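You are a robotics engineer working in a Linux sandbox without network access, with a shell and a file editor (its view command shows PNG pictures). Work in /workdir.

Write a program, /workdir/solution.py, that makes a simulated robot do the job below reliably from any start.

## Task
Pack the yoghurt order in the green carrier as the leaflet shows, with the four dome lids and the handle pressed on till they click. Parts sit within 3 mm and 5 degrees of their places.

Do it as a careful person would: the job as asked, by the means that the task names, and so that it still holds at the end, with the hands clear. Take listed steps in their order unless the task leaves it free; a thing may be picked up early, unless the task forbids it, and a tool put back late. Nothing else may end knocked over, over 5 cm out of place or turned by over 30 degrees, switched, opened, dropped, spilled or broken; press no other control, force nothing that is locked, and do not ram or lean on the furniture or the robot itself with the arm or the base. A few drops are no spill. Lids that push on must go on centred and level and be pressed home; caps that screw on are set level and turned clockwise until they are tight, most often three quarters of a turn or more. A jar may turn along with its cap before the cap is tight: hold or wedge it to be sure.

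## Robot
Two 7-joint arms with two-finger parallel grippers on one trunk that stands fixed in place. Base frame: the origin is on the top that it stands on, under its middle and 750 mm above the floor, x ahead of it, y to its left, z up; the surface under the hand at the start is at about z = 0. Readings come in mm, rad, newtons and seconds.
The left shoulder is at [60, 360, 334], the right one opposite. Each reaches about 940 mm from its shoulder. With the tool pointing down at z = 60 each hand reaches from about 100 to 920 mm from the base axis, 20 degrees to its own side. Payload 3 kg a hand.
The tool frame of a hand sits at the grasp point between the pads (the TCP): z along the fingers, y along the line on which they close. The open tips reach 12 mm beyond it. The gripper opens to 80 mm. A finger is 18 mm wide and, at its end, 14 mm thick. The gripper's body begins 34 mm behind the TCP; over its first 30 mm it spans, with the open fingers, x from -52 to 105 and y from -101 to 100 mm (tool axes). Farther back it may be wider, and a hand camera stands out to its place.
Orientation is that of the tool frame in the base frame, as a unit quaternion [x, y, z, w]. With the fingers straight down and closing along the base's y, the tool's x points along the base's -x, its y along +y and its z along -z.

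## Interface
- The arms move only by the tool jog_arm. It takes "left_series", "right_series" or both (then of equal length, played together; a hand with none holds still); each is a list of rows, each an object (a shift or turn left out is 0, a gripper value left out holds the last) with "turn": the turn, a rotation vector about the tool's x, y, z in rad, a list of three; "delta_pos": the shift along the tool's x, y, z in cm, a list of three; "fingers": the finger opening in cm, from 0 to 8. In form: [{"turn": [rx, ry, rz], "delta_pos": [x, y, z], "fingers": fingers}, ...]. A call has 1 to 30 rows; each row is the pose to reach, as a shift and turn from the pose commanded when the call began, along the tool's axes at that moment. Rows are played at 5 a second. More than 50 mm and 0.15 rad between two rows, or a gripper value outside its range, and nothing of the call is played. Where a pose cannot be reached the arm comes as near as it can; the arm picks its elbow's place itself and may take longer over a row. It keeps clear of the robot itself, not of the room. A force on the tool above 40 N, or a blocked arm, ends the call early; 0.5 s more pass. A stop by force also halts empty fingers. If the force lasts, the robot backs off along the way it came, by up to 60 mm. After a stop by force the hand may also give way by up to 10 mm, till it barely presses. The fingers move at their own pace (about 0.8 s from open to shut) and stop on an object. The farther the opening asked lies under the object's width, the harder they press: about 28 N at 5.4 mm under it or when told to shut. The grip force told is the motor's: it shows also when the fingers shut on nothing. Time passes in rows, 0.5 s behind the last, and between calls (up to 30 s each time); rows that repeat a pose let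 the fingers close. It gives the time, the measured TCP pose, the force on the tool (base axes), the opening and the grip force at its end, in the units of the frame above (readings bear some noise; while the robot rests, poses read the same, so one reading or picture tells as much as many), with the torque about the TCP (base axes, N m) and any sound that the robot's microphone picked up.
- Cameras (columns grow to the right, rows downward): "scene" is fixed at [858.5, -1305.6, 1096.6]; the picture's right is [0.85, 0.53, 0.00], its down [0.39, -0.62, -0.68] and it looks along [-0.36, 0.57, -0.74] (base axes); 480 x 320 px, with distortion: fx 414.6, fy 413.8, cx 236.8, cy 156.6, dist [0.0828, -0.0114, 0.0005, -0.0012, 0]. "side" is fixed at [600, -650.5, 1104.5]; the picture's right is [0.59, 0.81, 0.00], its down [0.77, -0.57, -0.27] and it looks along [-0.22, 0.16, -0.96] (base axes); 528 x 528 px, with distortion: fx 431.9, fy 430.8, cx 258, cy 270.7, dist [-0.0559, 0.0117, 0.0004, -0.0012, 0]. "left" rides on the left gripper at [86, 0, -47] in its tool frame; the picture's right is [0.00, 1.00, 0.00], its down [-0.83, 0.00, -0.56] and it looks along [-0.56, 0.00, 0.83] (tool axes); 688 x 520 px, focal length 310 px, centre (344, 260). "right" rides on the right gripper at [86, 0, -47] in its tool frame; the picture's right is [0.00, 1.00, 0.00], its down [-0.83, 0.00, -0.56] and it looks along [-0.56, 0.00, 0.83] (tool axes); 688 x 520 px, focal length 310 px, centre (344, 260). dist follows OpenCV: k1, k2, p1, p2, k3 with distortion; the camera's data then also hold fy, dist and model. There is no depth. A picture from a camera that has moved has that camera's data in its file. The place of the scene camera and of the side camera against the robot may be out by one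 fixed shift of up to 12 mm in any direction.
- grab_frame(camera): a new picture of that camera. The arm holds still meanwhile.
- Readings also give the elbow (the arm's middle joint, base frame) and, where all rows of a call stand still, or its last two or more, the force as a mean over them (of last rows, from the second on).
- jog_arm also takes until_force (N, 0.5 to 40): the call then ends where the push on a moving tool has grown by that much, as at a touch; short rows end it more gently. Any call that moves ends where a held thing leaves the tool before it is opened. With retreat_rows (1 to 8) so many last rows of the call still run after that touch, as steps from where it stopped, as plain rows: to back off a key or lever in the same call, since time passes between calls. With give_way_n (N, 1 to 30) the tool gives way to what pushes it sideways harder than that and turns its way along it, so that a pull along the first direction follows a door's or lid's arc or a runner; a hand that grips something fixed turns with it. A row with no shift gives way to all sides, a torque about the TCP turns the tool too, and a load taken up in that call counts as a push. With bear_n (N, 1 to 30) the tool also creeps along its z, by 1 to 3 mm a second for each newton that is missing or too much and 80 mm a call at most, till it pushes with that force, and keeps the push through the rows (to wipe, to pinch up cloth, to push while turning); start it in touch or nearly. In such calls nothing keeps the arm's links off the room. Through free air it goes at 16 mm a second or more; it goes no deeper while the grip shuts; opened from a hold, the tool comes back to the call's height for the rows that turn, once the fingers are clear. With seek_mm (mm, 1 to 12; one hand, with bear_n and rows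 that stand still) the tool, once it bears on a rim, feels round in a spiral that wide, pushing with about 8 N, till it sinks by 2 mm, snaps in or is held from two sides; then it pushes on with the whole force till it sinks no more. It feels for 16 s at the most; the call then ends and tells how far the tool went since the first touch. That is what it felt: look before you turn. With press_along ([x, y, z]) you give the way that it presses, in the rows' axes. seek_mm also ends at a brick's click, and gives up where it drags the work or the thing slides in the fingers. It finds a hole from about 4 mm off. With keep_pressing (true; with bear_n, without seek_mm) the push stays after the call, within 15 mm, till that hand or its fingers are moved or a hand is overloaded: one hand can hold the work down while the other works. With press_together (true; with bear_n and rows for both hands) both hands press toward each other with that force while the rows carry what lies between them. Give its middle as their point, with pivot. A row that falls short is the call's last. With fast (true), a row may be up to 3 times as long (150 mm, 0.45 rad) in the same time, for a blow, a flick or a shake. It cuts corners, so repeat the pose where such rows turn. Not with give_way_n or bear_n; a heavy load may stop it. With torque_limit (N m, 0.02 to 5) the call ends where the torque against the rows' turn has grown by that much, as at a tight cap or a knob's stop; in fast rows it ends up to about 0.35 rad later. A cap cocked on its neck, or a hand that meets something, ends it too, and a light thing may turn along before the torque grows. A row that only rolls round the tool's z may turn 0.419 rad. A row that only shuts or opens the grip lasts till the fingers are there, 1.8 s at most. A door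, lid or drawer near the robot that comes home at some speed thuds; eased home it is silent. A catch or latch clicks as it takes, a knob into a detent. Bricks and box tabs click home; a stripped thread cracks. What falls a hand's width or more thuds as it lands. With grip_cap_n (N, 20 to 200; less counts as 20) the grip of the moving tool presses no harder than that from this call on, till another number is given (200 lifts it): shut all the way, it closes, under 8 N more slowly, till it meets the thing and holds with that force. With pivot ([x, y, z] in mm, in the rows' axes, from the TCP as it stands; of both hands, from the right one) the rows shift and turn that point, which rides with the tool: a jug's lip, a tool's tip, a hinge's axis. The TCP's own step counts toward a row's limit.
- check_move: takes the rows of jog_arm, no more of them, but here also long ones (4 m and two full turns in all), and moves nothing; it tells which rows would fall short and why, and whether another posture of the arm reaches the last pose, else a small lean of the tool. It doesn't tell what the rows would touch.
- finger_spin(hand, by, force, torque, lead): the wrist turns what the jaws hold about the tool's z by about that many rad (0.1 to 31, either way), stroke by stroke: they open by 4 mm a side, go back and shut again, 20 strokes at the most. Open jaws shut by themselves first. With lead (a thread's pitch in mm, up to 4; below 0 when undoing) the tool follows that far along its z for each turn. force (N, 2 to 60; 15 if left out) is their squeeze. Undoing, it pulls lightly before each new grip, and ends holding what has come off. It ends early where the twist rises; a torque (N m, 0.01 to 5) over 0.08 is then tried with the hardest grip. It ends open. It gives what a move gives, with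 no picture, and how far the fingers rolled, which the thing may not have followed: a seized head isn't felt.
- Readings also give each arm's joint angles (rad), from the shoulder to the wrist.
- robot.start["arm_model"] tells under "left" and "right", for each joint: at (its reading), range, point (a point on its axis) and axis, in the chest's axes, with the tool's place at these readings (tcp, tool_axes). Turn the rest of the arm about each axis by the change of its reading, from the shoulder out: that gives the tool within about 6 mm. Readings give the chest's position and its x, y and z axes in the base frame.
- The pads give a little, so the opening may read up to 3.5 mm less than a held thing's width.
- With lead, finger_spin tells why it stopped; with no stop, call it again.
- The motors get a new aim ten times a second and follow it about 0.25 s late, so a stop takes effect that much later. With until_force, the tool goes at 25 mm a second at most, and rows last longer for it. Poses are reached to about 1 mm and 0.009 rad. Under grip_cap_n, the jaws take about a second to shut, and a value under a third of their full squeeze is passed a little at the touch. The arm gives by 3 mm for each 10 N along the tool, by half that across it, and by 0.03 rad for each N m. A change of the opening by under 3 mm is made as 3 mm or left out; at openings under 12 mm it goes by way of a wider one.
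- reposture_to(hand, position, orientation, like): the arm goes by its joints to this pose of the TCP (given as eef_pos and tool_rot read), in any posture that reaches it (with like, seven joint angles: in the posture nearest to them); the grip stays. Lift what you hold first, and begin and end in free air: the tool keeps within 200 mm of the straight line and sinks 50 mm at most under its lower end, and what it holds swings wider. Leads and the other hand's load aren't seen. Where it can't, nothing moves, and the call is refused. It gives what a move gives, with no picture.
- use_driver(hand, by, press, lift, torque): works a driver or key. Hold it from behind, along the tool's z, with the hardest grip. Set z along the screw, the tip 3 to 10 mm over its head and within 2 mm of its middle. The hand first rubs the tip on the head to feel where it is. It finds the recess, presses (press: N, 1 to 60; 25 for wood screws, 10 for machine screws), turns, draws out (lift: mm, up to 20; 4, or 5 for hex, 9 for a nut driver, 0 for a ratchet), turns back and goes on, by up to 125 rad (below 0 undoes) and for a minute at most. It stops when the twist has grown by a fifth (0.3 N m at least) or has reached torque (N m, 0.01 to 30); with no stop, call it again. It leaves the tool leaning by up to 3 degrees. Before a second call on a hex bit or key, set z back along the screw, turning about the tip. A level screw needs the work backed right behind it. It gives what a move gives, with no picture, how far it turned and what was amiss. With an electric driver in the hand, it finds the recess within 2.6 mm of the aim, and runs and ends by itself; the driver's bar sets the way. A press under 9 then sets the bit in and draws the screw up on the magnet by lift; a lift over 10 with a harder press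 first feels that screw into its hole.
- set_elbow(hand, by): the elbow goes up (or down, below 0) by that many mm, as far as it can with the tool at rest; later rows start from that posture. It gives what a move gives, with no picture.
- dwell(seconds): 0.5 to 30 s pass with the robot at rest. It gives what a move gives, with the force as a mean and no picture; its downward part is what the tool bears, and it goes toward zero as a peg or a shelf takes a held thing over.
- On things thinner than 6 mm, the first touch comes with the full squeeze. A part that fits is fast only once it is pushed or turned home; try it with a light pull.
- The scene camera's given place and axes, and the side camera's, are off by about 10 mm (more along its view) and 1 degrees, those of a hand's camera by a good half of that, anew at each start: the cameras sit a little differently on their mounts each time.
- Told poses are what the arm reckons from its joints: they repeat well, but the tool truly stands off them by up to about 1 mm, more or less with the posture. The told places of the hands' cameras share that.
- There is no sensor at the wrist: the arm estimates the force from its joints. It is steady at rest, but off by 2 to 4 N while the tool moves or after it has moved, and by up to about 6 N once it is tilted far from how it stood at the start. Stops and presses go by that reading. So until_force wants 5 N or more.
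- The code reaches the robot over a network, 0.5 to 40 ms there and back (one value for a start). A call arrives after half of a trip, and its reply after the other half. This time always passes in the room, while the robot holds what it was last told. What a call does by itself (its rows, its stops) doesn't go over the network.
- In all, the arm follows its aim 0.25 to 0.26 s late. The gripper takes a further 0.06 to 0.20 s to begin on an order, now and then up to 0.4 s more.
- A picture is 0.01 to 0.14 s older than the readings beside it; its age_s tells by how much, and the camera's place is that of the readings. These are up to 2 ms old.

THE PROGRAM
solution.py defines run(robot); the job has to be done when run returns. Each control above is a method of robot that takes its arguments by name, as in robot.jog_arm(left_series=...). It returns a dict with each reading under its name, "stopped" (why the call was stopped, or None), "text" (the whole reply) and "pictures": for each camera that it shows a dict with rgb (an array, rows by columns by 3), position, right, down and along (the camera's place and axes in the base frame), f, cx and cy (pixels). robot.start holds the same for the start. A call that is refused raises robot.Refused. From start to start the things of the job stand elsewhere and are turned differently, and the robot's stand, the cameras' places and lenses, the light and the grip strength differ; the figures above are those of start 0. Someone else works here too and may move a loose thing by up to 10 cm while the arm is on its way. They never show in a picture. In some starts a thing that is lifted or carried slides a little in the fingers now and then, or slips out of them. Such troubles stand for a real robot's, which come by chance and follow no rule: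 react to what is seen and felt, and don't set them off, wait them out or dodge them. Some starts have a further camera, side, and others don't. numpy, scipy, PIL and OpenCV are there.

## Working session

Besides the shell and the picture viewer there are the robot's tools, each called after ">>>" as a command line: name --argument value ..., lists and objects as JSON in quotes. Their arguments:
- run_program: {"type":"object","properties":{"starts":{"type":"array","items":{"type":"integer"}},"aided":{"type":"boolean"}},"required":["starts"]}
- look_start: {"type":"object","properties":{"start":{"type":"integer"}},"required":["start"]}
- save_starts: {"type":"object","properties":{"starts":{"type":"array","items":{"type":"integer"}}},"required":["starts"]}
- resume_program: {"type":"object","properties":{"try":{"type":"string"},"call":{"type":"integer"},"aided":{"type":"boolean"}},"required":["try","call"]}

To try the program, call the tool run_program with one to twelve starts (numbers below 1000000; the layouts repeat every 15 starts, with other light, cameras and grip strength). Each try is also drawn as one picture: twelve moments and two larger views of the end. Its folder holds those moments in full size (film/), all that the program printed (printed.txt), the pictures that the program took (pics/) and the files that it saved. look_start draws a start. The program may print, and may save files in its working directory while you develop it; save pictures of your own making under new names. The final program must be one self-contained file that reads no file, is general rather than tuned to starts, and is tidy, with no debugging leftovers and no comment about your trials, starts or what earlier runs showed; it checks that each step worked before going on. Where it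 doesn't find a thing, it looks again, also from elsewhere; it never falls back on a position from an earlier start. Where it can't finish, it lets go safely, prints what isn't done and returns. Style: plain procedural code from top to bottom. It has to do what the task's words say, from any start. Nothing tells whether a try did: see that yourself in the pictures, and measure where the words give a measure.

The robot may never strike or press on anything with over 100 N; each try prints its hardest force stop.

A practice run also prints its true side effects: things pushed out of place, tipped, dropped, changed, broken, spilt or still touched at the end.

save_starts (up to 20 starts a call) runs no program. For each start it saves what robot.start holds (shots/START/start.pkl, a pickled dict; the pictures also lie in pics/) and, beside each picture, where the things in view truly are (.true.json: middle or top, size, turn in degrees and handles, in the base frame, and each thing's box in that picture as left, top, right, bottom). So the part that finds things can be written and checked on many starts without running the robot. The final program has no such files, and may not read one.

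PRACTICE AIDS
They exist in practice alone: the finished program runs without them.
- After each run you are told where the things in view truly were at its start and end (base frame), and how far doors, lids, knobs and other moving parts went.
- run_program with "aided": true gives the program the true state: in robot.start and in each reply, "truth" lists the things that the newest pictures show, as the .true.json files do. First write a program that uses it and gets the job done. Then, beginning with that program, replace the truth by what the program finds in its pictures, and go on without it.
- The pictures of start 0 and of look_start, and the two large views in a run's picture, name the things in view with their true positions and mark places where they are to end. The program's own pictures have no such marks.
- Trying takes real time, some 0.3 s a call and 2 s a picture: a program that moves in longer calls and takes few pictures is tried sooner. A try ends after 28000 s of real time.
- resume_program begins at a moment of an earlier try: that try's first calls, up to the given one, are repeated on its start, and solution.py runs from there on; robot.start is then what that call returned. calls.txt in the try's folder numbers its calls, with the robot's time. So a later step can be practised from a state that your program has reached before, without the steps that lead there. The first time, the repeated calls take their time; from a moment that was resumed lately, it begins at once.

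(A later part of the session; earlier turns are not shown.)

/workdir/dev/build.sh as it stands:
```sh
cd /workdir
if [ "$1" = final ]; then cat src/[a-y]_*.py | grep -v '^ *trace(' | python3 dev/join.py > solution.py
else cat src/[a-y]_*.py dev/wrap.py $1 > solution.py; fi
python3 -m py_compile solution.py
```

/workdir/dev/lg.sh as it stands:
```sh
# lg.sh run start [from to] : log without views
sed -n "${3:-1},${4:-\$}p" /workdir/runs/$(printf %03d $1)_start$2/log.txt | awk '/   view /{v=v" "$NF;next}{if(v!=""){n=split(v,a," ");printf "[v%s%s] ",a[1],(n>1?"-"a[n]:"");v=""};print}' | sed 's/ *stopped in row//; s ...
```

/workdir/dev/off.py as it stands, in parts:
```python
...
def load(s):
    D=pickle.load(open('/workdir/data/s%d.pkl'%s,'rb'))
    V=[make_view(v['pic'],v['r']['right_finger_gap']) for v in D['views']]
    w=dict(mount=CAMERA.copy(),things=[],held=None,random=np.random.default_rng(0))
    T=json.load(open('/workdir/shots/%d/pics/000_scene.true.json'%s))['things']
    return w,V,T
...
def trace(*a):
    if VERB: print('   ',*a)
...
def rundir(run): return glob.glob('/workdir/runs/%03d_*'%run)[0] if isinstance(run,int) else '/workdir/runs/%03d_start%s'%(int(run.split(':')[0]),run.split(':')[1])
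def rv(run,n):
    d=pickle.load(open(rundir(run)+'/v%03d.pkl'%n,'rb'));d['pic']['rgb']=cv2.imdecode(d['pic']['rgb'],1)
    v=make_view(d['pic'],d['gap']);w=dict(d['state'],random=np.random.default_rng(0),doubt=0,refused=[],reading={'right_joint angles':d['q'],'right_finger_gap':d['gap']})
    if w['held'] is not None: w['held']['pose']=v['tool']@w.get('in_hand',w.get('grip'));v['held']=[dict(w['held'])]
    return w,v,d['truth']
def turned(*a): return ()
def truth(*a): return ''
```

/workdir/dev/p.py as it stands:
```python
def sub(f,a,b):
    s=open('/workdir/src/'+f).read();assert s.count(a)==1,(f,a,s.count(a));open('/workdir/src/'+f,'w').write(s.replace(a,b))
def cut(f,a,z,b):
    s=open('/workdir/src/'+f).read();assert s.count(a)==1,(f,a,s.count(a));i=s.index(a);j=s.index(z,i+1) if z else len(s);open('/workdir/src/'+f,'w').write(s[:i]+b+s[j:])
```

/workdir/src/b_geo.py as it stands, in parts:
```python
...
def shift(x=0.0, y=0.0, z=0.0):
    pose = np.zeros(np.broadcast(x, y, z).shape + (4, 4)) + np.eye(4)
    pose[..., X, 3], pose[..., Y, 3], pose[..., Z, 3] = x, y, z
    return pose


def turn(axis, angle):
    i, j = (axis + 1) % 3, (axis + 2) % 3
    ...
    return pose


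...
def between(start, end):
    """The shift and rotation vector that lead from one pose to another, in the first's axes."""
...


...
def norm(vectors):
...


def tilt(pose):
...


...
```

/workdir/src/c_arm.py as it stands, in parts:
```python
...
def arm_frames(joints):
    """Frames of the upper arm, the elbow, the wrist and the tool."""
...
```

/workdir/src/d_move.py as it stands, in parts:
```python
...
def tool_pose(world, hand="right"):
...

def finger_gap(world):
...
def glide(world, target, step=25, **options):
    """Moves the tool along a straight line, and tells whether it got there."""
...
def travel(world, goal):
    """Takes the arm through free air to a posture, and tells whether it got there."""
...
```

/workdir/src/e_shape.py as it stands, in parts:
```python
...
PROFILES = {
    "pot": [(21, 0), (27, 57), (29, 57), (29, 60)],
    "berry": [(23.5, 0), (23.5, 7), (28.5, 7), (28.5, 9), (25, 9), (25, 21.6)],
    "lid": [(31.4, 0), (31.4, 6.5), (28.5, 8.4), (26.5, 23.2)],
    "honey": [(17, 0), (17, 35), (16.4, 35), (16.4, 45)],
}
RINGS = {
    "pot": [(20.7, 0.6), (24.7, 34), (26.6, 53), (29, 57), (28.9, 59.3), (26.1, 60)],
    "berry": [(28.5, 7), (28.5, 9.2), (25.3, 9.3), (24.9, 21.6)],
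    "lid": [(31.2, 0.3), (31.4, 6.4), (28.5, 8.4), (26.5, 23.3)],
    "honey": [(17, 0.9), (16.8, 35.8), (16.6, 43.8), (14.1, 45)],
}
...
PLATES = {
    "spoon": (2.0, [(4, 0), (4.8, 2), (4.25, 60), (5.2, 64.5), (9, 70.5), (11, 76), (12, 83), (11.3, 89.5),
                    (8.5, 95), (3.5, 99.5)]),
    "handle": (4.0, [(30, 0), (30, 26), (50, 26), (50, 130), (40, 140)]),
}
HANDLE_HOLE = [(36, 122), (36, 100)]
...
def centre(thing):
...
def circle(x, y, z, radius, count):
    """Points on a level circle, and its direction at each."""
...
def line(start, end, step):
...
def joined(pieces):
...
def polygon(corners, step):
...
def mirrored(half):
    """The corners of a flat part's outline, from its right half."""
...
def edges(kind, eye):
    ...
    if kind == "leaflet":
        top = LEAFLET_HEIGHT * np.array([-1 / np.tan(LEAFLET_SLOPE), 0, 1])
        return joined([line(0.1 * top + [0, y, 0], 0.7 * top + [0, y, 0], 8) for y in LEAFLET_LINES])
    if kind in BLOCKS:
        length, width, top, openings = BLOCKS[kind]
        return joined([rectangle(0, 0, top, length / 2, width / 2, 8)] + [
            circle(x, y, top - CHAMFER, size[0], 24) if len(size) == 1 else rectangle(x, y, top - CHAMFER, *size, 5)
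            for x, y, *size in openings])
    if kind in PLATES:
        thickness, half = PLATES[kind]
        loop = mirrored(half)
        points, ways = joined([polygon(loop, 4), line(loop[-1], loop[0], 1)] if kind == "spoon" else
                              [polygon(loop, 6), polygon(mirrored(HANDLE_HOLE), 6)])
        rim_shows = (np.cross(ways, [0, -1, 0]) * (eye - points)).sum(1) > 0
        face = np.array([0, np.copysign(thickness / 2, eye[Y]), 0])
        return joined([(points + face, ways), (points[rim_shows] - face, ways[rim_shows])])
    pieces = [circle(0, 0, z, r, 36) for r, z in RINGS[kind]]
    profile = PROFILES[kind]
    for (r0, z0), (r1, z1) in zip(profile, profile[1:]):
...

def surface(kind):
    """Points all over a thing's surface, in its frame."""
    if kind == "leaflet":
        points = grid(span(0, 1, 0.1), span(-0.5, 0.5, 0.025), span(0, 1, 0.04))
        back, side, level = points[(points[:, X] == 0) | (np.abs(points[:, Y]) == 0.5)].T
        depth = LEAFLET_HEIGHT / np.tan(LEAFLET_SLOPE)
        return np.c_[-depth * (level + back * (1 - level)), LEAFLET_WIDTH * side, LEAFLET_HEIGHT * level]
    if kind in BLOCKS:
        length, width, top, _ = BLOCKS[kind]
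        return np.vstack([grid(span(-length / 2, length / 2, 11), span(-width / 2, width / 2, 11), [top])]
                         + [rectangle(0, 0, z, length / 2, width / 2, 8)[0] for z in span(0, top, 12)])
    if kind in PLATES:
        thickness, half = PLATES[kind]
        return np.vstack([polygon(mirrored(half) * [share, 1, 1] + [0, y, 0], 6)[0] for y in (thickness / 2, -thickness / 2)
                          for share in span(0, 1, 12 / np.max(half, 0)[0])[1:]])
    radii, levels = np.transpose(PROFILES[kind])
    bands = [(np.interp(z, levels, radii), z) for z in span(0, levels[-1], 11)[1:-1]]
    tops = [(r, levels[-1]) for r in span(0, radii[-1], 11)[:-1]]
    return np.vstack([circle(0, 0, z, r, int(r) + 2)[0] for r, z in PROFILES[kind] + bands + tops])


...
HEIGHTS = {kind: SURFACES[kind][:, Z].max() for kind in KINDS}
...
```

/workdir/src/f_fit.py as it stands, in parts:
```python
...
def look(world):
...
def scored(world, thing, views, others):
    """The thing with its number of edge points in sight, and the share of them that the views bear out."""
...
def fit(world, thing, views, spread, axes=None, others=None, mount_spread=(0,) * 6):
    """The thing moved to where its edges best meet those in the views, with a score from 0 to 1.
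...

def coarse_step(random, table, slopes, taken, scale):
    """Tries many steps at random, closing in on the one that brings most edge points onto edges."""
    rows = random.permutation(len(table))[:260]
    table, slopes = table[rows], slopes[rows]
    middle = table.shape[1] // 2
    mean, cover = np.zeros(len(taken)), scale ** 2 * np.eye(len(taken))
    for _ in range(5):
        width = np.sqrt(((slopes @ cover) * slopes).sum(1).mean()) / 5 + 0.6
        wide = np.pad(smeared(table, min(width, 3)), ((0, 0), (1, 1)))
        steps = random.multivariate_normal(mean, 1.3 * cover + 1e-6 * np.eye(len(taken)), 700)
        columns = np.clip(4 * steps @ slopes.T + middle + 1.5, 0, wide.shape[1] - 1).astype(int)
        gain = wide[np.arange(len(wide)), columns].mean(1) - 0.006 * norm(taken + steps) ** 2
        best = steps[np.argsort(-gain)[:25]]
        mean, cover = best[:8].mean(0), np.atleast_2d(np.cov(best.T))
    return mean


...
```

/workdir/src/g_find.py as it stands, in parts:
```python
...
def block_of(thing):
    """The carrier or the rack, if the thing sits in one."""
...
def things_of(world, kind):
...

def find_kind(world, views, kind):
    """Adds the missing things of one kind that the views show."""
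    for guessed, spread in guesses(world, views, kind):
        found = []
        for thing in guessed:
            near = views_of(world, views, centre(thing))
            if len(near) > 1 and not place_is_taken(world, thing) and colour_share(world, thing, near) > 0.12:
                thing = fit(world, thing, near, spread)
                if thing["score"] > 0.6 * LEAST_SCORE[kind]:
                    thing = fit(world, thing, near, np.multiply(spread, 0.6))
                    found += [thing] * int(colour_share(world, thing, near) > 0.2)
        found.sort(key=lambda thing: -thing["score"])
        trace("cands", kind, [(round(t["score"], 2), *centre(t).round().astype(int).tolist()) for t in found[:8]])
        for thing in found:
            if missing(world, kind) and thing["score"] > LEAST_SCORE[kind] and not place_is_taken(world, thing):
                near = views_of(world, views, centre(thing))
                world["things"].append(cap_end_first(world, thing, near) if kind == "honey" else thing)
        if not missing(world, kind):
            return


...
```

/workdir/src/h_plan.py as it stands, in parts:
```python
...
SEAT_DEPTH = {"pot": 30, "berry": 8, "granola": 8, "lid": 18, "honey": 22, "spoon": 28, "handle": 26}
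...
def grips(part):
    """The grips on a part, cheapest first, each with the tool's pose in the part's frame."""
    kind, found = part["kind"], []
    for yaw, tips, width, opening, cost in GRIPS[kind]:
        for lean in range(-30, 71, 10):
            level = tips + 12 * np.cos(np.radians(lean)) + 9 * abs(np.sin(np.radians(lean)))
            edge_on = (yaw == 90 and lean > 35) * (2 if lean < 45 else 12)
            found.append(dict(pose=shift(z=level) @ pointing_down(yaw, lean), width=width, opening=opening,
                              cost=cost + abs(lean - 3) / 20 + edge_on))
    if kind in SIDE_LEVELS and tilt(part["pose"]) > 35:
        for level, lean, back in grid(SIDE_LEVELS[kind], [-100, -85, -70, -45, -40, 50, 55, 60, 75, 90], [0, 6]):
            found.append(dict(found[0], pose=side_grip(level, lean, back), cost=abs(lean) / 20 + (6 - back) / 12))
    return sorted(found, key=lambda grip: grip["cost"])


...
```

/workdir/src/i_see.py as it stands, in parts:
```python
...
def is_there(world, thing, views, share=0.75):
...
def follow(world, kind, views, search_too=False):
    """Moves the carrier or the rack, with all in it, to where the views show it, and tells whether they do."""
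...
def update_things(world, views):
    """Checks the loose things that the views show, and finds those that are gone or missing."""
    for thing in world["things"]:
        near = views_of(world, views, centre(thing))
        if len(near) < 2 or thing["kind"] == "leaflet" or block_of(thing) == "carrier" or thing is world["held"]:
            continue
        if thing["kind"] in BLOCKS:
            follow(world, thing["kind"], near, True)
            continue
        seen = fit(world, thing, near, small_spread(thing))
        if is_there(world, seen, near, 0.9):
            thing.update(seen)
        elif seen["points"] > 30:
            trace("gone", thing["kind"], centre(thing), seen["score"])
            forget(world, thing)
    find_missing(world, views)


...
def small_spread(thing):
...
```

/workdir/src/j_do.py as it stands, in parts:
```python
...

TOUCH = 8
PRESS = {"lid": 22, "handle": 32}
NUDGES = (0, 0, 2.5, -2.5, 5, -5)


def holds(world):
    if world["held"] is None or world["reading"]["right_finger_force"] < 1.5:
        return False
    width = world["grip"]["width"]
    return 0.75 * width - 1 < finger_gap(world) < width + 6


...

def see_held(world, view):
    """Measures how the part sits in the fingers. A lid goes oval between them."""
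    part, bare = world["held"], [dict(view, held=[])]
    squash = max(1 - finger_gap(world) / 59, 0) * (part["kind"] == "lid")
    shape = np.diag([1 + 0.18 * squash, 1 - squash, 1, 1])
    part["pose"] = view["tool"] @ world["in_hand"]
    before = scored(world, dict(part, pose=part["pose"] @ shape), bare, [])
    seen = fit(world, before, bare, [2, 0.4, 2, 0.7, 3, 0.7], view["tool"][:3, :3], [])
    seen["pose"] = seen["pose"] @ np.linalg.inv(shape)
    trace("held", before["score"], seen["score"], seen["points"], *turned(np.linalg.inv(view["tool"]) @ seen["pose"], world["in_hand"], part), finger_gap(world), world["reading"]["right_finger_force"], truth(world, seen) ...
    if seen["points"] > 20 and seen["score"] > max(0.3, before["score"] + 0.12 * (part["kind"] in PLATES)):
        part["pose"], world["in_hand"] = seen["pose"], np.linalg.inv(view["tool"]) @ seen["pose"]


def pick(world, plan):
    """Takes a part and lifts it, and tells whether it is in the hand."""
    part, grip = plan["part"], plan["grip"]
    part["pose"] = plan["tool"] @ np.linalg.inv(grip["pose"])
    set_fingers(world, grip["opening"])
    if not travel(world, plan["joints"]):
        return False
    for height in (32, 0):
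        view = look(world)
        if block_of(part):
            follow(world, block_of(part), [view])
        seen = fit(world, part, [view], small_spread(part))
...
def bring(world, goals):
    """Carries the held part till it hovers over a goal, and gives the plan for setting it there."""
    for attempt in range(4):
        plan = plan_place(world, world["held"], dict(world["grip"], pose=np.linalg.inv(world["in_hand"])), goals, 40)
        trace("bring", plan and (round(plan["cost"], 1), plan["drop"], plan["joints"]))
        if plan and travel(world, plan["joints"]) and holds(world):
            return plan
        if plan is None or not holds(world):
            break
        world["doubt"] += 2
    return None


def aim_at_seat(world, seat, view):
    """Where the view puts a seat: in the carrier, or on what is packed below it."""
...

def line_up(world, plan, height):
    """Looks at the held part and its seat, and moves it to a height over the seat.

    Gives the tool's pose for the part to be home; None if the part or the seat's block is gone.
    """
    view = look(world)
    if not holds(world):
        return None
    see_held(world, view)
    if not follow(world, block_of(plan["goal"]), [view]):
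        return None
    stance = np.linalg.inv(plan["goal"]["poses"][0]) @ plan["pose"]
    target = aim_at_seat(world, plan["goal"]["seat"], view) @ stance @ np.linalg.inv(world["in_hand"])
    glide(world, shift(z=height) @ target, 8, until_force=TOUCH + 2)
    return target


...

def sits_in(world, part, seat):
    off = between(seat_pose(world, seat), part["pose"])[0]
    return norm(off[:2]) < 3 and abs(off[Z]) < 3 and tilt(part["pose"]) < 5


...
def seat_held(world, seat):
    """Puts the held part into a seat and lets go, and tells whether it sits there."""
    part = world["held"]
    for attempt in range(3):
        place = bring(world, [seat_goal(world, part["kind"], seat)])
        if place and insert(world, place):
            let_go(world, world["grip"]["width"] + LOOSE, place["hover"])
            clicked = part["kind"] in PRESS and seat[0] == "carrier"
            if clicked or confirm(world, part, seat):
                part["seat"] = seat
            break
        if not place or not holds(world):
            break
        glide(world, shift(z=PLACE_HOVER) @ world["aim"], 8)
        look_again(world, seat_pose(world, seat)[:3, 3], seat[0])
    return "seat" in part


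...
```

View /workdir/pics/m.png

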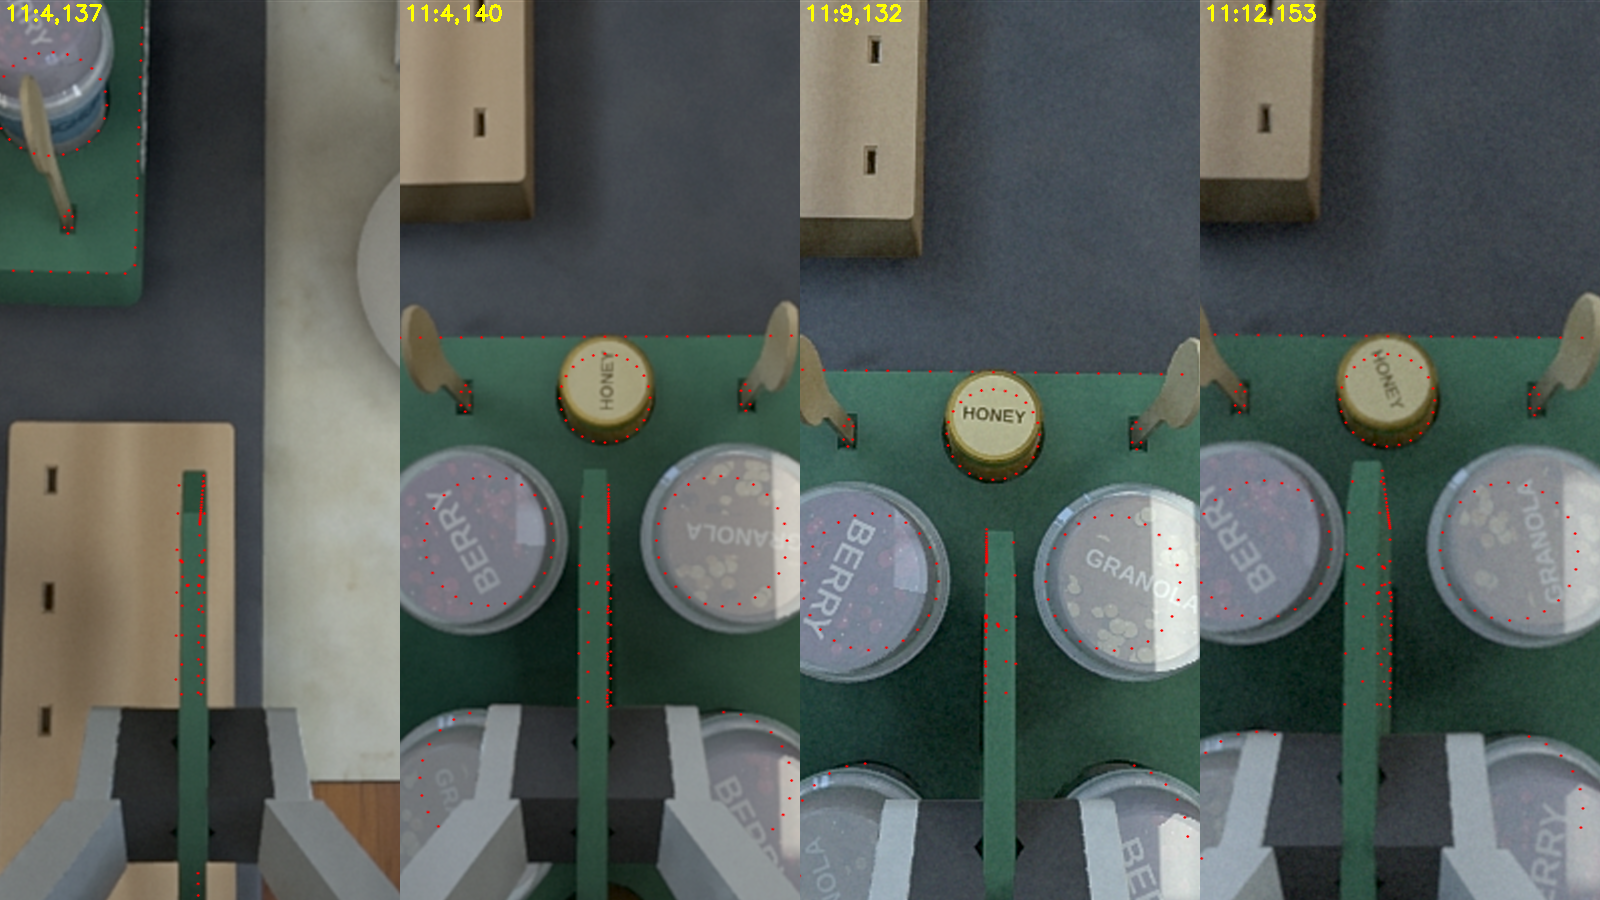

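```bash
cd /workdir && python3 - <<'E'
exec(open('/workdir/dev/p.py').read())
cut('e_shape.py','''    if kind in PLATES:
        thickness, half = PLATES[kind]
        loop = mirrored(half)''','def surface(kind)','''    points, ways = plate_edges(kind, eye) if kind in PLATES else round_edges(kind, eye)
    shown = faces_eye(kind, points, eye) | (kind == "lid")
    return points[shown], ways[shown]


def plate_edges(kind, eye):
    """The outlines of both faces; seen edge-on, also the ends of the strip that shows."""
    thickness, half = PLATES[kind]
    loop, face = mirrored(half), np.array([0, thickness / 2, 0])
    points, ways = joined([polygon(loop, 4), line(loop[-1], loop[0], 1)] if kind == "spoon" else
                          [polygon(loop, 6), polygon(mirrored(HANDLE_HOLE), 6)])
    pieces = [(points + face, ways), (points - face, ways)]
    if abs(eye[Y]) < 0.2 * norm(eye):
        facing = np.cross(np.roll(loop, -1, 0) - loop, eye - loop)[:, Y] > 0
        pieces += [line(end - 0.7 * face, end + 0.7 * face, 0.4) for end in loop[facing != np.roll(facing, 1)]]
    return joined(pieces)


def round_edges(kind, eye):
    """The circles, and the sides as they show against the background."""
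    pieces = [circle(0, 0, z, r, 36) for r, z in RINGS[kind]]
    profile = PROFILES[kind]
    for (r0, z0), (r1, z1) in zip(profile, profile[1:]):
        reach = r0 + (r1 - r0) / max(z1 - z0, 1e-6) * (eye[Z] - z0)
        if z1 - z0 > 5 and abs(reach) < norm(eye[:2]):
            for a in np.arctan2(eye[Y], eye[X]) + np.arccos(reach / norm(eye[:2])) * np.array([1, -1]):
                out = np.array([np.cos(a), np.sin(a), 0])
                pieces.append(line(r0 * out + [0, 0, z0], r1 * out + [0, 0, z1], 3.5))
    return joined(pieces)


def faces_eye(kind, points, eye):
    """Which points of a part its own body does not hide. A face that is seen at a graze counts as hidden."""
    steps = np.array([0.7, 1.5, 3, 6, 10, 15, 21, 28, 36, 46, 58, 80])[:, None]
    probes = points + steps[..., None] * (eye - points) / norm(eye - points)[:, None]
    thickness, half = PLATES.get(kind) or (0, PROFILES[kind])
    radii, levels = np.transpose(half)
    solid = np.interp(probes[..., Z], levels, radii, left=0, right=0)
    if thickness:
        return ((np.abs(probes[..., X]) > solid - 0.2) | (np.abs(probes[..., Y]) > thickness / 2 + steps / 16)).all(0)
    return (norm(probes[..., :2]) > solid - 0.5).all(0)


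''')
E
cat > dev/t50.py <<'E'
exec(open('dev/off.py').read())
# plates in hand: recover from wrong priors
rng=np.random.default_rng(1)
for run in sys.argv[1:]:
    seen=0
    for f in sorted(glob.glob(rundir(run)+'/v*.pkl'))[85:]:
        n=int(f[-7:-4]);d=pickle.load(open(f,'rb'))
        h=d['state'].get('held')
        if h is None or h['kind'] not in PLATES: seen=0;continue
        seen+=1
        if seen>2: continue
        w,v,T=rv(run,n);part=w['held'];bare=[dict(v,held=[])];face=w['grip']['width']<10
        H=np.linalg.inv(w['grip']['pose']);A=v['tool'][:3,:3];k=0 if face else 1
        def foot(t):
            r=np.linalg.inv(v['tool']@H)@t['pose'];return '%.2f/%d (%.1f %.1f %.1f r%.1f)'%(t['score'],t['points'],*r[:3,3],np.degrees(np.arcsin(r[k,2])))
        rot=0 if face else .7
        a=fit(w,dict(part,pose=v['tool']@H),bare,[2,.6,2,rot,3,rot],A,[]);txt=foot(a)
        for r0 in (12,-12):
            P=shift(rng.normal()*2,0,rng.normal()*2)@turn(Y,np.radians(r0))@H
            p=fit(w,dict(part,pose=v['tool']@P),bare,[2,.6,2,rot,3,rot],A,[])
            b=max((fit(w,dict(part,pose=v['tool']@turn(Y,np.radians(r))@P),bare,[3.5,.6,3.5,rot,5,rot],A,[]) for r in (0,8,-8,16,-16)),key=lambda t:t['score'])
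            txt+=' | %.2f > '%p['score']+foot(b)
        print(run,n,part['kind'],'face' if face else 'edge','L%.0f'%(180-tilt(w['grip']['pose'])),txt)
E
export OMP_NUM_THREADS=1; (python3 dev/t50.py 11:4 11:9 11:1 > /tmp/a.txt &  python3 dev/t50.py 11:12 11:3 11:2 > /tmp/b.txt; wait); cat /tmp/a.txt /tmp/b.txt | grep -E "face"; cat /tmp/a.txt /tmp/b.txt | grep -E "edge" | awk 'NR%3==1'
```

```text
11:4 119 spoon face L30 0.49/46 (0.7 0.2 0.2 r-0.5) | 0.33 > 0.50/48 (-8.0 0.4 0.4 r5.1) | 0.17 > 0.53/50 (-7.5 0.4 -1.2 r2.8)
11:4 120 spoon face L30 0.40/46 (0.5 0.5 -0.1 r-3.1) | 0.29 > 0.49/50 (-6.0 0.5 -0.1 r0.2) | 0.25 > 0.48/50 (-5.4 0.5 -2.1 r-0.1)
11:4 137 handle face L40 0.78/21 (0.7 0.5 -0.4 r-0.5) | 0.62 > 0.79/22 (8.1 0.5 -2.5 r-4.3) | 0.77 > 0.79/21 (7.7 0.5 -0.1 r-3.9)
11:4 138 handle face L40 0.69/21 (-0.2 0.5 0.7 r-0.1) | 0.61 > 0.68/20 (11.3 0.4 4.9 r-5.3) | 0.58 > 0.71/21 (-10.5 0.5 1.4 r4.7)
11:9 112 spoon face L30 0.50/32 (-1.7 0.2 -1.1 r-0.3) | 0.30 > 0.56/38 (-10.8 0.3 -1.0 r5.8) | 0.13 > 0.50/32 (-3.0 0.3 2.4 r1.9)
11:9 113 spoon face L30 0.36/32 (-1.8 0.3 -0.9 r-0.3) | 0.27 > 0.36/36 (-7.3 0.1 1.6 r2.6) | 0.23 > 0.39/38 (-8.0 0.3 3.5 r5.0)
11:9 130 handle face L40 0.70/16 (0.6 0.4 -0.2 r-0.6) | 0.24 > 0.69/20 (9.9 0.4 -0.2 r-5.0) | 0.65 > 0.70/16 (7.1 0.4 -0.0 r-3.6)
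11:9 131 handle face L40 0.62/16 (0.1 0.3 0.5 r-0.4) | 0.30 > 0.63/50 (-12.3 0.3 1.2 r5.3) | 0.54 > 0.62/50 (-12.4 0.3 0.2 r5.3)
11:9 172 handle face L40 0.74/16 (0.3 0.3 -0.2 r-0.3) | 0.21 > 0.74/16 (7.1 0.4 0.9 r-3.4) | 0.48 > 0.74/18 (14.0 0.3 1.3 r-6.6)
11:9 173 handle face L40 0.61/16 (0.0 0.3 0.2 r-0.2) | 0.27 > 0.60/16 (5.2 0.4 1.1 r-2.5) | 0.50 > 0.61/16 (9.3 0.4 1.1 r-4.5)
11:1 138 handle face L50 0.46/19 (-1.7 0.1 -0.8 r2.7) | 0.35 > 0.45/18 (-12.0 0.7 3.6 r8.2) | 0.41 > 0.49/19 (10.2 -0.4 -4.3 r-3.7)
11:1 139 handle face L50 0.64/21 (0.1 -0.0 0.5 r-0.2) | 0.40 > 0.64/22 (6.3 0.1 4.0 r-2.8) | 0.33 > 0.64/21 (8.6 -0.2 0.4 r-4.7)
11:12 133 spoon face L10 0.55/47 (0.8 -0.1 0.5 r-0.8) | 0.39 > 0.54/47 (1.1 -0.1 -0.4 r-0.9) | 0.35 > 0.54/47 (1.2 -0.1 -0.4 r-0.8)
11:12 134 spoon face L10 0.40/47 (-0.1 -0.4 0.4 r0.2) | 0.36 > 0.40/45 (-0.6 -0.3 1.5 r0.1) | 0.33 > 0.41/45 (-9.4 1.0 -1.2 r7.5)
11:12 151 handle face L40 0.59/19 (0.5 -0.1 0.0 r-0.6) | 0.36 > 0.74/53 (-39.3 0.3 1.5 r14.9) | 0.50 > 0.59/17 (-11.8 0.3 0.9 r5.2)
11:12 152 handle face L40 0.55/19 (-0.1 -0.2 0.5 r-0.4) | 0.20 > 0.56/19 (11.8 -0.1 4.2 r-5.9) | 0.48 > 0.54/19 (7.4 -0.2 2.2 r-3.9)
11:3 102 spoon face L50 0.00/0 (0.0 -0.0 0.0 r0.0) | 0.00 > 0.14/31 (-42.6 0.1 9.6 r28.3) | 0.00 > 0.00/0 (21.2 0.0 3.2 r-12.0)
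11:3 103 spoon face L50 0.00/0 (-0.0 -0.0 -0.0 r0.0) | 0.20 > 0.20/13 (-18.6 -0.3 1.4 r11.4) | 0.00 > 0.00/0 (20.4 -0.0 2.8 r-12.0)
11:3 132 handle face L40 0.63/17 (0.7 0.1 -0.3 r-0.8) | 0.31 > 0.64/18 (-8.3 0.1 -2.8 r3.2) | 0.58 > 0.66/17 (-10.3 0.1 -2.5 r4.1)
11:3 133 handle face L40 0.47/17 (0.6 -0.0 -0.1 r-0.8) | 0.17 > 0.45/17 (12.4 -0.1 3.4 r-6.3) | 0.42 > 0.46/17 (-6.8 -0.2 -0.6 r2.6)
11:2 139 spoon face L40 0.24/21 (-0.1 -0.4 -0.0 r-0.1) | 0.13 > 0.41/36 (-4.4 -0.6 0.4 r0.0) | 0.00 > 0.39/23 (-4.4 -0.5 -1.3 r4.9)
11:2 140 spoon face L40 0.26/19 (0.8 -0.3 0.1 r-0.6) | 0.20 > 0.26/28 (1.2 -0.5 -1.0 r-4.0) | 0.00 > 0.39/27 (-4.6 0.2 -0.6 r3.0)
11:2 163 handle face L30 0.74/53 (-0.7 0.2 -0.9 r0.2) | 0.25 > 0.73/53 (-0.7 0.3 -3.1 r0.2) | 0.52 > 0.74/53 (-0.7 0.2 -1.9 r0.2)
11:2 164 handle face L30 0.69/53 (-1.3 0.2 0.2 r0.3) | 0.30 > 0.69/53 (-1.3 0.2 -0.2 r0.3) | 0.37 > 0.69/53 (-1.3 0.3 -0.9 r0.3)
11:4 113 spoon edge L40 0.46/80 (-0.1 -2.2 -1.7 r1.3) | 0.12 > 0.46/81 (-0.1 -2.1 -2.6 r1.4) | 0.10 > 0.47/81 (-0.1 -2.2 -1.9 r1.3)
11:4 126 spoon edge L30 0.72/88 (-0.4 -0.9 1.1 r-0.3) | 0.33 > 0.73/88 (-0.4 -1.1 2.2 r-0.5) | 0.57 > 0.72/88 (-0.4 -1.1 2.1 r-0.5)
11:9 106 spoon edge L40 0.40/91 (0.1 -4.9 -0.2 r3.9) | 0.19 > 0.48/84 (-0.0 -0.7 -0.0 r0.2) | 0.09 > 0.47/83 (-0.0 -0.8 0.5 r0.1)
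11:9 119 spoon edge L20 0.58/92 (0.1 -1.6 1.3 r1.0) | 0.44 > 0.59/92 (0.0 -1.8 1.6 r0.8) | 0.31 > 0.59/92 (0.0 -0.4 -1.5 r1.1)
11:1 114 spoon edge L30 0.49/77 (-0.2 -0.8 0.6 r0.1) | 0.16 > 0.49/77 (-0.2 -0.9 0.7 r0.0) | 0.39 > 0.49/77 (-0.3 -0.8 0.8 r0.0)
11:1 121 spoon edge L30 0.67/77 (-0.3 -0.3 0.3 r-0.1) | 0.27 > 0.67/77 (-0.3 -0.2 -0.0 r-0.0) | 0.30 > 0.67/77 (-0.3 -0.2 0.2 r-0.1)
11:1 132 spoon edge L30 0.44/80 (0.6 -5.4 0.5 r4.0) | 0.17 > 0.44/81 (0.7 -5.4 0.3 r4.1) | 0.21 > 0.47/76 (0.8 -0.3 1.1 r-0.3)
11:12 128 spoon edge L30 0.64/80 (0.0 -0.6 1.1 r-0.3) | 0.27 > 0.64/79 (-0.0 -0.7 1.6 r-0.4) | 0.26 > 0.64/80 (0.0 -0.6 1.1 r-0.3)
11:12 145 spoon edge L20 0.57/90 (0.3 0.2 0.6 r-0.6) | 0.44 > 0.57/89 (0.3 0.1 0.8 r-0.7) | 0.36 > 0.57/90 (0.3 0.3 0.5 r-0.6)
11:3 112 spoon edge L40 0.65/74 (0.5 -0.5 0.7 r-0.2) | 0.19 > 0.65/74 (0.6 -0.7 1.8 r-0.4) | 0.29 > 0.66/74 (0.6 -0.7 1.9 r-0.4)
11:3 126 spoon edge L30 0.72/78 (0.4 -0.8 -0.4 r0.3) | 0.46 > 0.72/78 (0.4 -0.9 -0.0 r0.2) | 0.50 > 0.71/78 (0.3 -0.7 -0.6 r0.3)
11:2 146 spoon edge L40 0.54/85 (0.2 -0.3 1.0 r-0.1) | 0.19 > 0.55/85 (0.2 -0.4 1.6 r-0.2) | 0.13 > 0.55/85 (0.2 -0.6 2.8 r-0.4)
11:2 157 spoon edge L30 0.57/83 (1.3 -0.1 0.7 r-0.4) | 0.22 > 0.57/83 (1.3 -0.1 1.1 r-0.5) | 0.30 > 0.57/83 (1.3 -0.0 0.9 r-0.5)
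```

```bash
cd /workdir && cat > dev/t51.py <<'E'
exec(open('dev/off.py').read())
rng=np.random.default_rng(0);R=[]
for run in sys.argv[1:]:
    for f in sorted(glob.glob(rundir(run)+'/v*.pkl'))[19::3]:
        n=int(f[-7:-4]);w,v,T=rv(run,n)
        if w['held'] is None: continue
        c=things_of(w,'carrier')[0]
        if norm(v['tool'][:2,3]-c['pose'][:2,3])>130: continue
        t=fit(w,c,[v],small_spread(c));F=[]
        for d in (12,25,50,80):
            a=rng.uniform(0,6.3);M=shift(d*np.cos(a),d*np.sin(a),0)
            w2=dict(w,things=[dict(x,pose=M@x['pose']) if x is c or block_of(x)=='carrier' else x for x in w['things']])
            c2=things_of(w2,'carrier')[0];u=fit(w2,c2,[v],small_spread(c));F.append(u['score'] if norm(centre(u)-centre(t))>2 else 0)
        R.append([t['score'],t['points'],*F])
R=np.array(R);print(len(R),np.percentile(R,[0,5,25,50,75,95,100],0).round(2))
E
export OMP_NUM_THREADS=1; (python3 dev/t51.py 11:4 11:9 11:1 > /tmp/a.txt &  python3 dev/t51.py 11:12 11:3 11:2 > /tmp/b.txt; wait); cat /tmp/a.txt /tmp/b.txt; for s in 9 3; do python3 - <<E
import pickle,glob
import numpy as np
exec(open('/workdir/dev/off.py').read())
L=[]
for f in sorted(glob.glob('/workdir/runs/011_start$s/v*.pkl')):
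    d=pickle.load(open(f,'rb'));x=arm_frames(np.array(d['q']))[1][0,3]
    if x<-95: L.append((int(f[-7:-4]),round(x),np.round(d['q'],1).tolist()))
print(L[:3],L[-3:],len(L))
E
done
```

```text
44 [[  0.5   54.     0.07   0.03   0.02   0.  ]
 [  0.53  62.3    0.09   0.04   0.03   0.03]
 [  0.56  70.75   0.11   0.06   0.05   0.05]
 [  0.62  93.5    0.19   0.08   0.07   0.08]
 [  0.66 123.25   0.24   0.16   0.11   0.12]
 [  0.7  139.7    0.37   0.28   0.21   0.25]
 [  0.73 158.     0.42   0.42   0.27   0.29]]
28 [[  0.38  43.     0.07   0.02   0.03   0.04]
 [  0.44  72.05   0.1    0.02   0.03   0.04]
 [  0.59  86.75   0.15   0.05   0.06   0.06]
 [  0.64 105.     0.21   0.09   0.09   0.08]
 [  0.67 111.5    0.25   0.12   0.15   0.12]
 [  0.75 143.3    0.33   0.2    0.2    0.2 ]
 [  0.76 196.     0.33   0.25   0.22   0.26]]
[] [] 0
[] [] 0
```

```bash
cd /workdir && python3 - <<'E'
import pickle
for s in range(15):
    d=pickle.load(open('shots/%d/start.pkl'%s,'rb'));print(s,d['right_elbow'],d['right_eef_pos'],d['left_eef_pos'])
E
W=150 sh dev/lg.sh 11 9 1 6
```

```text
0 [-73.9, -299.1, 626.0] [353.2, -507.8, 353.1] [559.5, -32.0, 321.0]
1 [4.0, -338.2, 655.0] [433.3, -513.3, 333.7] [554.3, -80.7, 297.2]
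2 [-60.0, -313.9, 633.9] [375.2, -481.3, 322.7] [564.2, -96.4, 259.3]
3 [-110.0, -283.0, 602.0] [326.1, -482.0, 356.7] [483.6, -41.7, 364.3]
4 [58.0, -320.1, 658.0] [69.0, -780.0, 324.4] [529.8, -90.2, 357.5]
5 [59.0, -320.0, 658.2] [69.1, -779.7, 325.3] [556.5, -59.2, 324.8]
6 [-133.9, -312.9, 592.0] [325.3, -450.0, 351.9] [559.0, -108.0, 306.5]
7 [-35.1, -319.8, 643.9] [391.5, -457.6, 279.5] [554.3, -77.6, 353.4]
8 [-149.2, -326.0, 582.1] [320.9, -425.3, 362.6] [552.2, -90.9, 339.6]
9 [-168.8, -359.1, 566.1] [305.1, -437.4, 351.7] [620.8, -85.7, 294.9]
10 [-14.9, -332.0, 651.0] [425.5, -504.3, 365.9] [556.6, -59.8, 352.0]
11 [-51.9, -316.9, 638.1] [388.6, -439.2, 295.2] [561.8, -57.7, 325.6]
12 [-6.0, -326.9, 652.0] [415.6, -539.9, 365.1] [484.3, -32.0, 276.0]
13 [56.9, -352.1, 660.9] [69.2, -779.8, 256.6] [550.8, -99.6, 268.8]
14 [-49.0, -286.9, 633.0] [352.8, -509.7, 297.2] [532.2, -2.8, 299.6]
```

```bash
cd /workdir && python3 - <<'E'
exec(open('/workdir/dev/p.py').read())
sub('f_fit.py','''def coarse_step(''','''def best_fit(world, thing, poses, views, spread, axes=None, others=None):
    """The best of the fits that begin at several poses."""
    fits = [fit(world, dict(thing, pose=pose), views, spread, axes, others) for pose in poses]
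    return max(fits, key=lambda seen: seen["score"])


def coarse_step(''')
sub('g_find.py','''def find_kind(world, views, kind):''','''def refit(world, thing, views, spread):
    """Fits a thing again. One that stands aslant, as on the mat's edge, is tried leaning every way."""
    poses = [thing["pose"]]
    if thing["kind"] in PROFILES and 3 < tilt(thing["pose"]) < 35:
        leaning = turn(Z, np.radians(np.arange(0, 360, 60))) @ turn(Y, 0.2)
        poses += list(shift(*centre(thing)) @ leaning @ shift(z=-HEIGHTS[thing["kind"]] / 2))
    return best_fit(world, thing, poses, views, spread)


def find_kind(world, views, kind):''')
sub('g_find.py','thing = fit(world, thing, near, np.multiply(spread, 0.6))','thing = refit(world, thing, near, np.multiply(spread, 0.6))')
sub('i_see.py','''        seen = fit(world, thing, near, small_spread(thing))
        if is_there(world, seen, near, 0.9):''','''        seen = refit(world, thing, near, small_spread(thing))
        if is_there(world, seen, near, 0.9):''')
cut('j_do.py','TOUCH = 8','def holds','''TOUCH = 8
CLICKING, PRESSES = ("lid", "handle"), (22, 30)


''')
cut('j_do.py','def see_held','def pick(','''def see_held(world, view):
    """Measures how the part sits in the fingers, where it may slide and turn. A lid goes oval there."""
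    part, bare, axes = world["held"], [dict(view, held=[])], view["tool"][:3, :3]
    squash = max(1 - finger_gap(world) / 59, 0) * (part["kind"] == "lid")
    shape = np.diag([1 + 0.18 * squash, 1 - squash, 1, 1])
    rock = 0 if held_flat(world) else 0.7
    poses = view["tool"] @ turn(Y, np.radians([0, 9, -9, 18, -18])) @ world["in_hand"] @ shape
    before = scored(world, dict(part, pose=poses[0]), bare, [])
    seen = fit(world, before, bare, [2, 0.5, 2, rock, 3, rock], axes, [])
    slid = best_fit(world, part, poses, bare, [3.5, 0.7, 3.5, rock, 5, rock], axes, [])
    if slid["score"] > 1.3 * seen["score"] + 0.06:
        seen = slid
    seen["pose"] = seen["pose"] @ np.linalg.inv(shape)
    trace("held", before["score"], seen["score"], seen["points"], *turned(np.linalg.inv(view["tool"]) @ seen["pose"], world["in_hand"], part), finger_gap(world), world["reading"]["right_finger_force"], truth(world, seen), "SLID" * (seen is slid))
    if seen["points"] > 14 and seen["score"] > max(0.3, before["score"] + 0.12 * (part["kind"] in PLATES)):
        world["in_hand"] = np.linalg.inv(view["tool"]) @ seen["pose"]
    part["pose"] = view["tool"] @ world["in_hand"]


def held_flat(world):
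    """Whether a flat part is held by its faces, so that the camera sees it edge-on."""
    return world["grip"]["width"] < 10


''')
cut('j_do.py','def line_up','def sits_in','''def line_up(world, plan, height, nudge=0):
    """Looks at the held part and its seat, and moves it to a height over the seat.

    A nudge swings the part's foot about the fingers, by degrees. Gives the tool's pose for the part to be
    home; None if the part or the seat's block is gone, or if the part has turned since the plan was made.
    """
    view = look(world)
    if not holds(world):
        return None
    see_held(world, view)
    if not follow(world, block_of(plan["goal"]), [view]):
        return None
    stance = np.linalg.inv(plan["goal"]["poses"][0]) @ plan["pose"]
    in_hand = turn(Y, np.radians(nudge)) @ world["in_hand"]
    if norm(between(plan["in_hand"], world["in_hand"])[1]) > 0.1:
        return None
    target = aim_at_seat(world, plan["goal"]["seat"], view) @ stance @ np.linalg.inv(in_hand)
    glide(world, shift(z=height) @ target, 8, until_force=TOUCH + 2)
    return target


def push_home(world, target, clicking):
    """Lowers the held part into its seat, and tells whether it went all the way, or else clicked."""
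    clicks = world["clicks"]
    glide(world, shift(z=3 * clicking) @ target, 2.5, until_force=TOUCH)
    trace("inserted", tool_pose(world)[Z, 3] - target[Z, 3], world["reading"]["right_contact_force"], finger_gap(world))
    if not clicking:
        return tool_pose(world)[Z, 3] - target[Z, 3] < 4.5 and holds(world)
    for force in PRESSES:
        if world["clicks"] == clicks and tool_pose(world)[Z, 3] - target[Z, 3] < (12 if force == PRESSES[0] else 6):
            glide(world, shift(z=-force / 2 - 3) @ target, 1, until_force=force)
            trace("pressed", force, tool_pose(world)[Z, 3] - target[Z, 3], world["reading"]["right_contact_force"], finger_gap(world))
            glide(world, tool_pose(world), 3)
    return world["clicks"] > clicks


def insert(world, plan):
    """Puts the held part into its seat, and tells whether it went home. A flat part may have to feel for its slot."""
    kind = world["held"]["kind"]
    entry = SEAT_DEPTH[kind] - plan["drop"] + 6
    nudges = [0, 0]
    if kind in PLATES:
        step = np.degrees(3.5 / world["grip"]["pose"][Z, 3])
        nudges += [side * i * step for i in range(1, 6 if held_flat(world) else 2) for side in (1, -1)]
    if line_up(world, plan, entry) is None:
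        return False
    for nudge in nudges:
        target = line_up(world, plan, entry, nudge)
        if target is None:
            return False
        if push_home(world, target, kind in CLICKING and block_of(plan["goal"]) == "carrier"):
            world["held"]["pose"] = shift(z=-plan["drop"]) @ plan["pose"]
            world["held"]["pose"][:2, 3] = (target @ turn(Y, np.radians(nudge)) @ world["in_hand"])[:2, 3]
            return True
        glide(world, shift(z=entry + 4) @ target, 6)
    return False


''')
sub('j_do.py','''        if plan and travel(world, plan["joints"]) and holds(world):
            return plan''','''        if plan and travel(world, plan["joints"]) and holds(world):
            return dict(plan, in_hand=world["in_hand"])''')
sub('j_do.py','part["kind"] in PRESS and','part["kind"] in CLICKING and')
sub('j_do.py','''    return norm(off[:2]) < 3 and abs(off[Z]) < 3 and tilt(part["pose"]) < 5''','''    slack = 4.5 if part["kind"] in PLATES else 3
    return norm(off[:2]) < slack and abs(off[Z]) < slack and tilt(part["pose"]) < 5''')
E
grep -n "PRESS\b\|NUDGES" src/*.py
```

```text
(no output)
```

```bash
cd /workdir && python3 - <<'E'
exec(open('/workdir/dev/p.py').read())
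sub('j_do.py','''            world["held"]["pose"] = shift(z=-plan["drop"]) @ plan["pose"]
            world["held"]["pose"][:2, 3] = (target @ turn(Y, np.radians(nudge)) @ world["in_hand"])[:2, 3]
''','''            world["held"]["pose"] = shift(z=-plan["drop"]) @ target @ turn(Y, nudge) @ world["in_hand"]
''')
sub('j_do.py','''        step = np.degrees(3.5 / world["grip"]["pose"][Z, 3])
''','''        step = 3.5 / world["grip"]["pose"][Z, 3]
''')
sub('j_do.py','''    in_hand = turn(Y, np.radians(nudge)) @ world["in_hand"]
    if norm(between(plan["in_hand"], world["in_hand"])[1]) > 0.1:
        return None
    target = aim_at_seat(world, plan["goal"]["seat"], view) @ stance @ np.linalg.inv(in_hand)
''','''    target = aim_at_seat(world, plan["goal"]["seat"], view) @ stance @ np.linalg.inv(turn(Y, nudge) @ world["in_hand"])
''')
sub('j_do.py','''    if not follow(world, block_of(plan["goal"]), [view]):
        return None
''','''    if not follow(world, block_of(plan["goal"]), [view]) or norm(between(plan["in_hand"], world["in_hand"])[1]) > 0.1:
        return None
''')
sub('j_do.py','''A nudge swings the part's foot about the fingers, by degrees. Gives''','''A nudge is an angle by which the part's foot is swung. Gives''')
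sub('h_plan.py','''            edge_on = (yaw == 90 and lean > 35) * (2 if lean < 45 else 12)
''','''            hard_to_see = (kind in PLATES and lean > 35) * (12 if yaw == 90 and lean > 45 else 2)
''')
sub('h_plan.py','abs(lean - 3) / 20 + edge_on','abs(lean - 3) / 20 + hard_to_see')
E
cat dev/dry.py | head -50; sh dev/build.sh
```

```text
exec(open('dev/off.py').read())
import os
KIND={v:k for k,v in NAME.items()}
def dryworld(s):
    w=pickle.load(open('data/w%d.pkl'%s,'rb'));T=json.load(open('/workdir/shots/%d/pics/000_scene.true.json'%s))['things']
    for tr in T:
        k=KIND[tr['name']]
        if missing(w,k) and min(norm(centre(t)-tr['centre']) for t in w['things'])>15: w['things'].append(dict(kind=k,pose=shift(*tr['centre'])@shift(z=-HEIGHTS[k]/2)))
    if missing(w,'handle'):
        g=min([seat_pose(w,s) for s in rack_seats(w,'handle')],key=lambda p:p[0,3]);w['things'].append(dict(kind='handle',pose=g))
    w.update(held=None,random=np.random.default_rng(0),floor=8,doubt=0,refused=[],reading={'right_joint angles':[0,-.2,0,2.4,0,1,-.8],'right_finger_gap':80})
    w['mat']=hull_planes(np.vstack([carried(t["pose"], SURFACES[t["kind"]])[:, :2] for t in w["things"] if tilt(t["pose"]) < 4 and abs(t["pose"][Z, 3] - MAT_TOP) < 4]))
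    return w
if __name__=='__main__':
  for s in map(int,sys.argv[1:]):
    w=dryworld(s);c=things_of(w,'carrier')[0];t0=time.time();txt='%d c(%d,%d,%d) '%(s,*c['pose'][:2,3],yaw_of(c['pose']))
    for step in [STEPS[int(i)] for i in os.environ.get('ST','012345')]:
        for t in w['things']:
            if t['kind'] in ('pot','berry','granola','lid') and step[0][0] in ('honey','spoon','handle') and 'seat' not in t:
                st=[s for k,s in open_seats(w,sum(STEPS,[])) if k==t['kind']][0];t.update(seat=st,pose=seat_pose(w,st))
        txt+=' '+step[0][0]+':'
        for kind,seat in sorted(step,key=lambda a:norm(seat_pose(w,a[1])[:2,3]-SHOULDER[:2])):
          for rep in range(3):
            refresh_obstacles(w)
            goal=dict(seat=seat,pose=seat_pose(w,seat));parts=unpacked(w,kind)
            if not parts: break
            p=plan_next(w,kind,seat)
            if not p:
                txt+=' NONE(r%d,%s)'%(norm(goal['pose'][:2,3]-SHOULDER[:2]),[(*centre(t)[:2].astype(int).tolist(),int(tilt(t['pose']))) for t in parts])
                parts[0].update(goal);break
            w['reading']['right_finger_gap']=p['grip']['opening']
            a=find_way(w,p['joints'],True);w['reading']['right_joint angles']=p['joints']
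            w['held']=p['part'];w['in_hand']=np.linalg.inv(p['grip']['pose']);refresh_obstacles(w);w['reading']['right_finger_gap']=p['grip']['width']
            b=find_way(w,p['place']['joints'],True);w['reading']['right_joint angles']=p['place']['joints'];w['held']=None
            fl=lambda q:'F' if abs(q[4])>2 else 's' if abs(q[4])>.8 else ''
            seated='seat' in p['place']['goal']
            if p['cost']>4.5 or not a or not b or not seated:
                txt+=' [%.0f l%.0f%s d%d %s%s/%s%s%s]'%(p['cost'],np.degrees(np.arctan2(p['grip']['pose'][Z,X],-p['grip']['pose'][Z,Z])),'face'*(p['grip']['width']==2),p['place']['drop'],len(a) if a else 'X',fl(p['joints']),len(b) if b else 'X',fl(p['place']['joints']),'' if seated else ' ASIDE t%d %s %s'%(tilt(p['place']['pose']),p['place']['pose'][:2,3].round(),p['place']['pose'][:2,2].round(1)))
            if seated: p['part'].update(goal);break
            p['part']['pose']=p['place']['pose'] if tilt(p['place']['pose'])>45 else shift(*p['place']['pose'][:2,3],8)
    print(txt,'%.0f s'%(time.time()-t0),flush=True)
```

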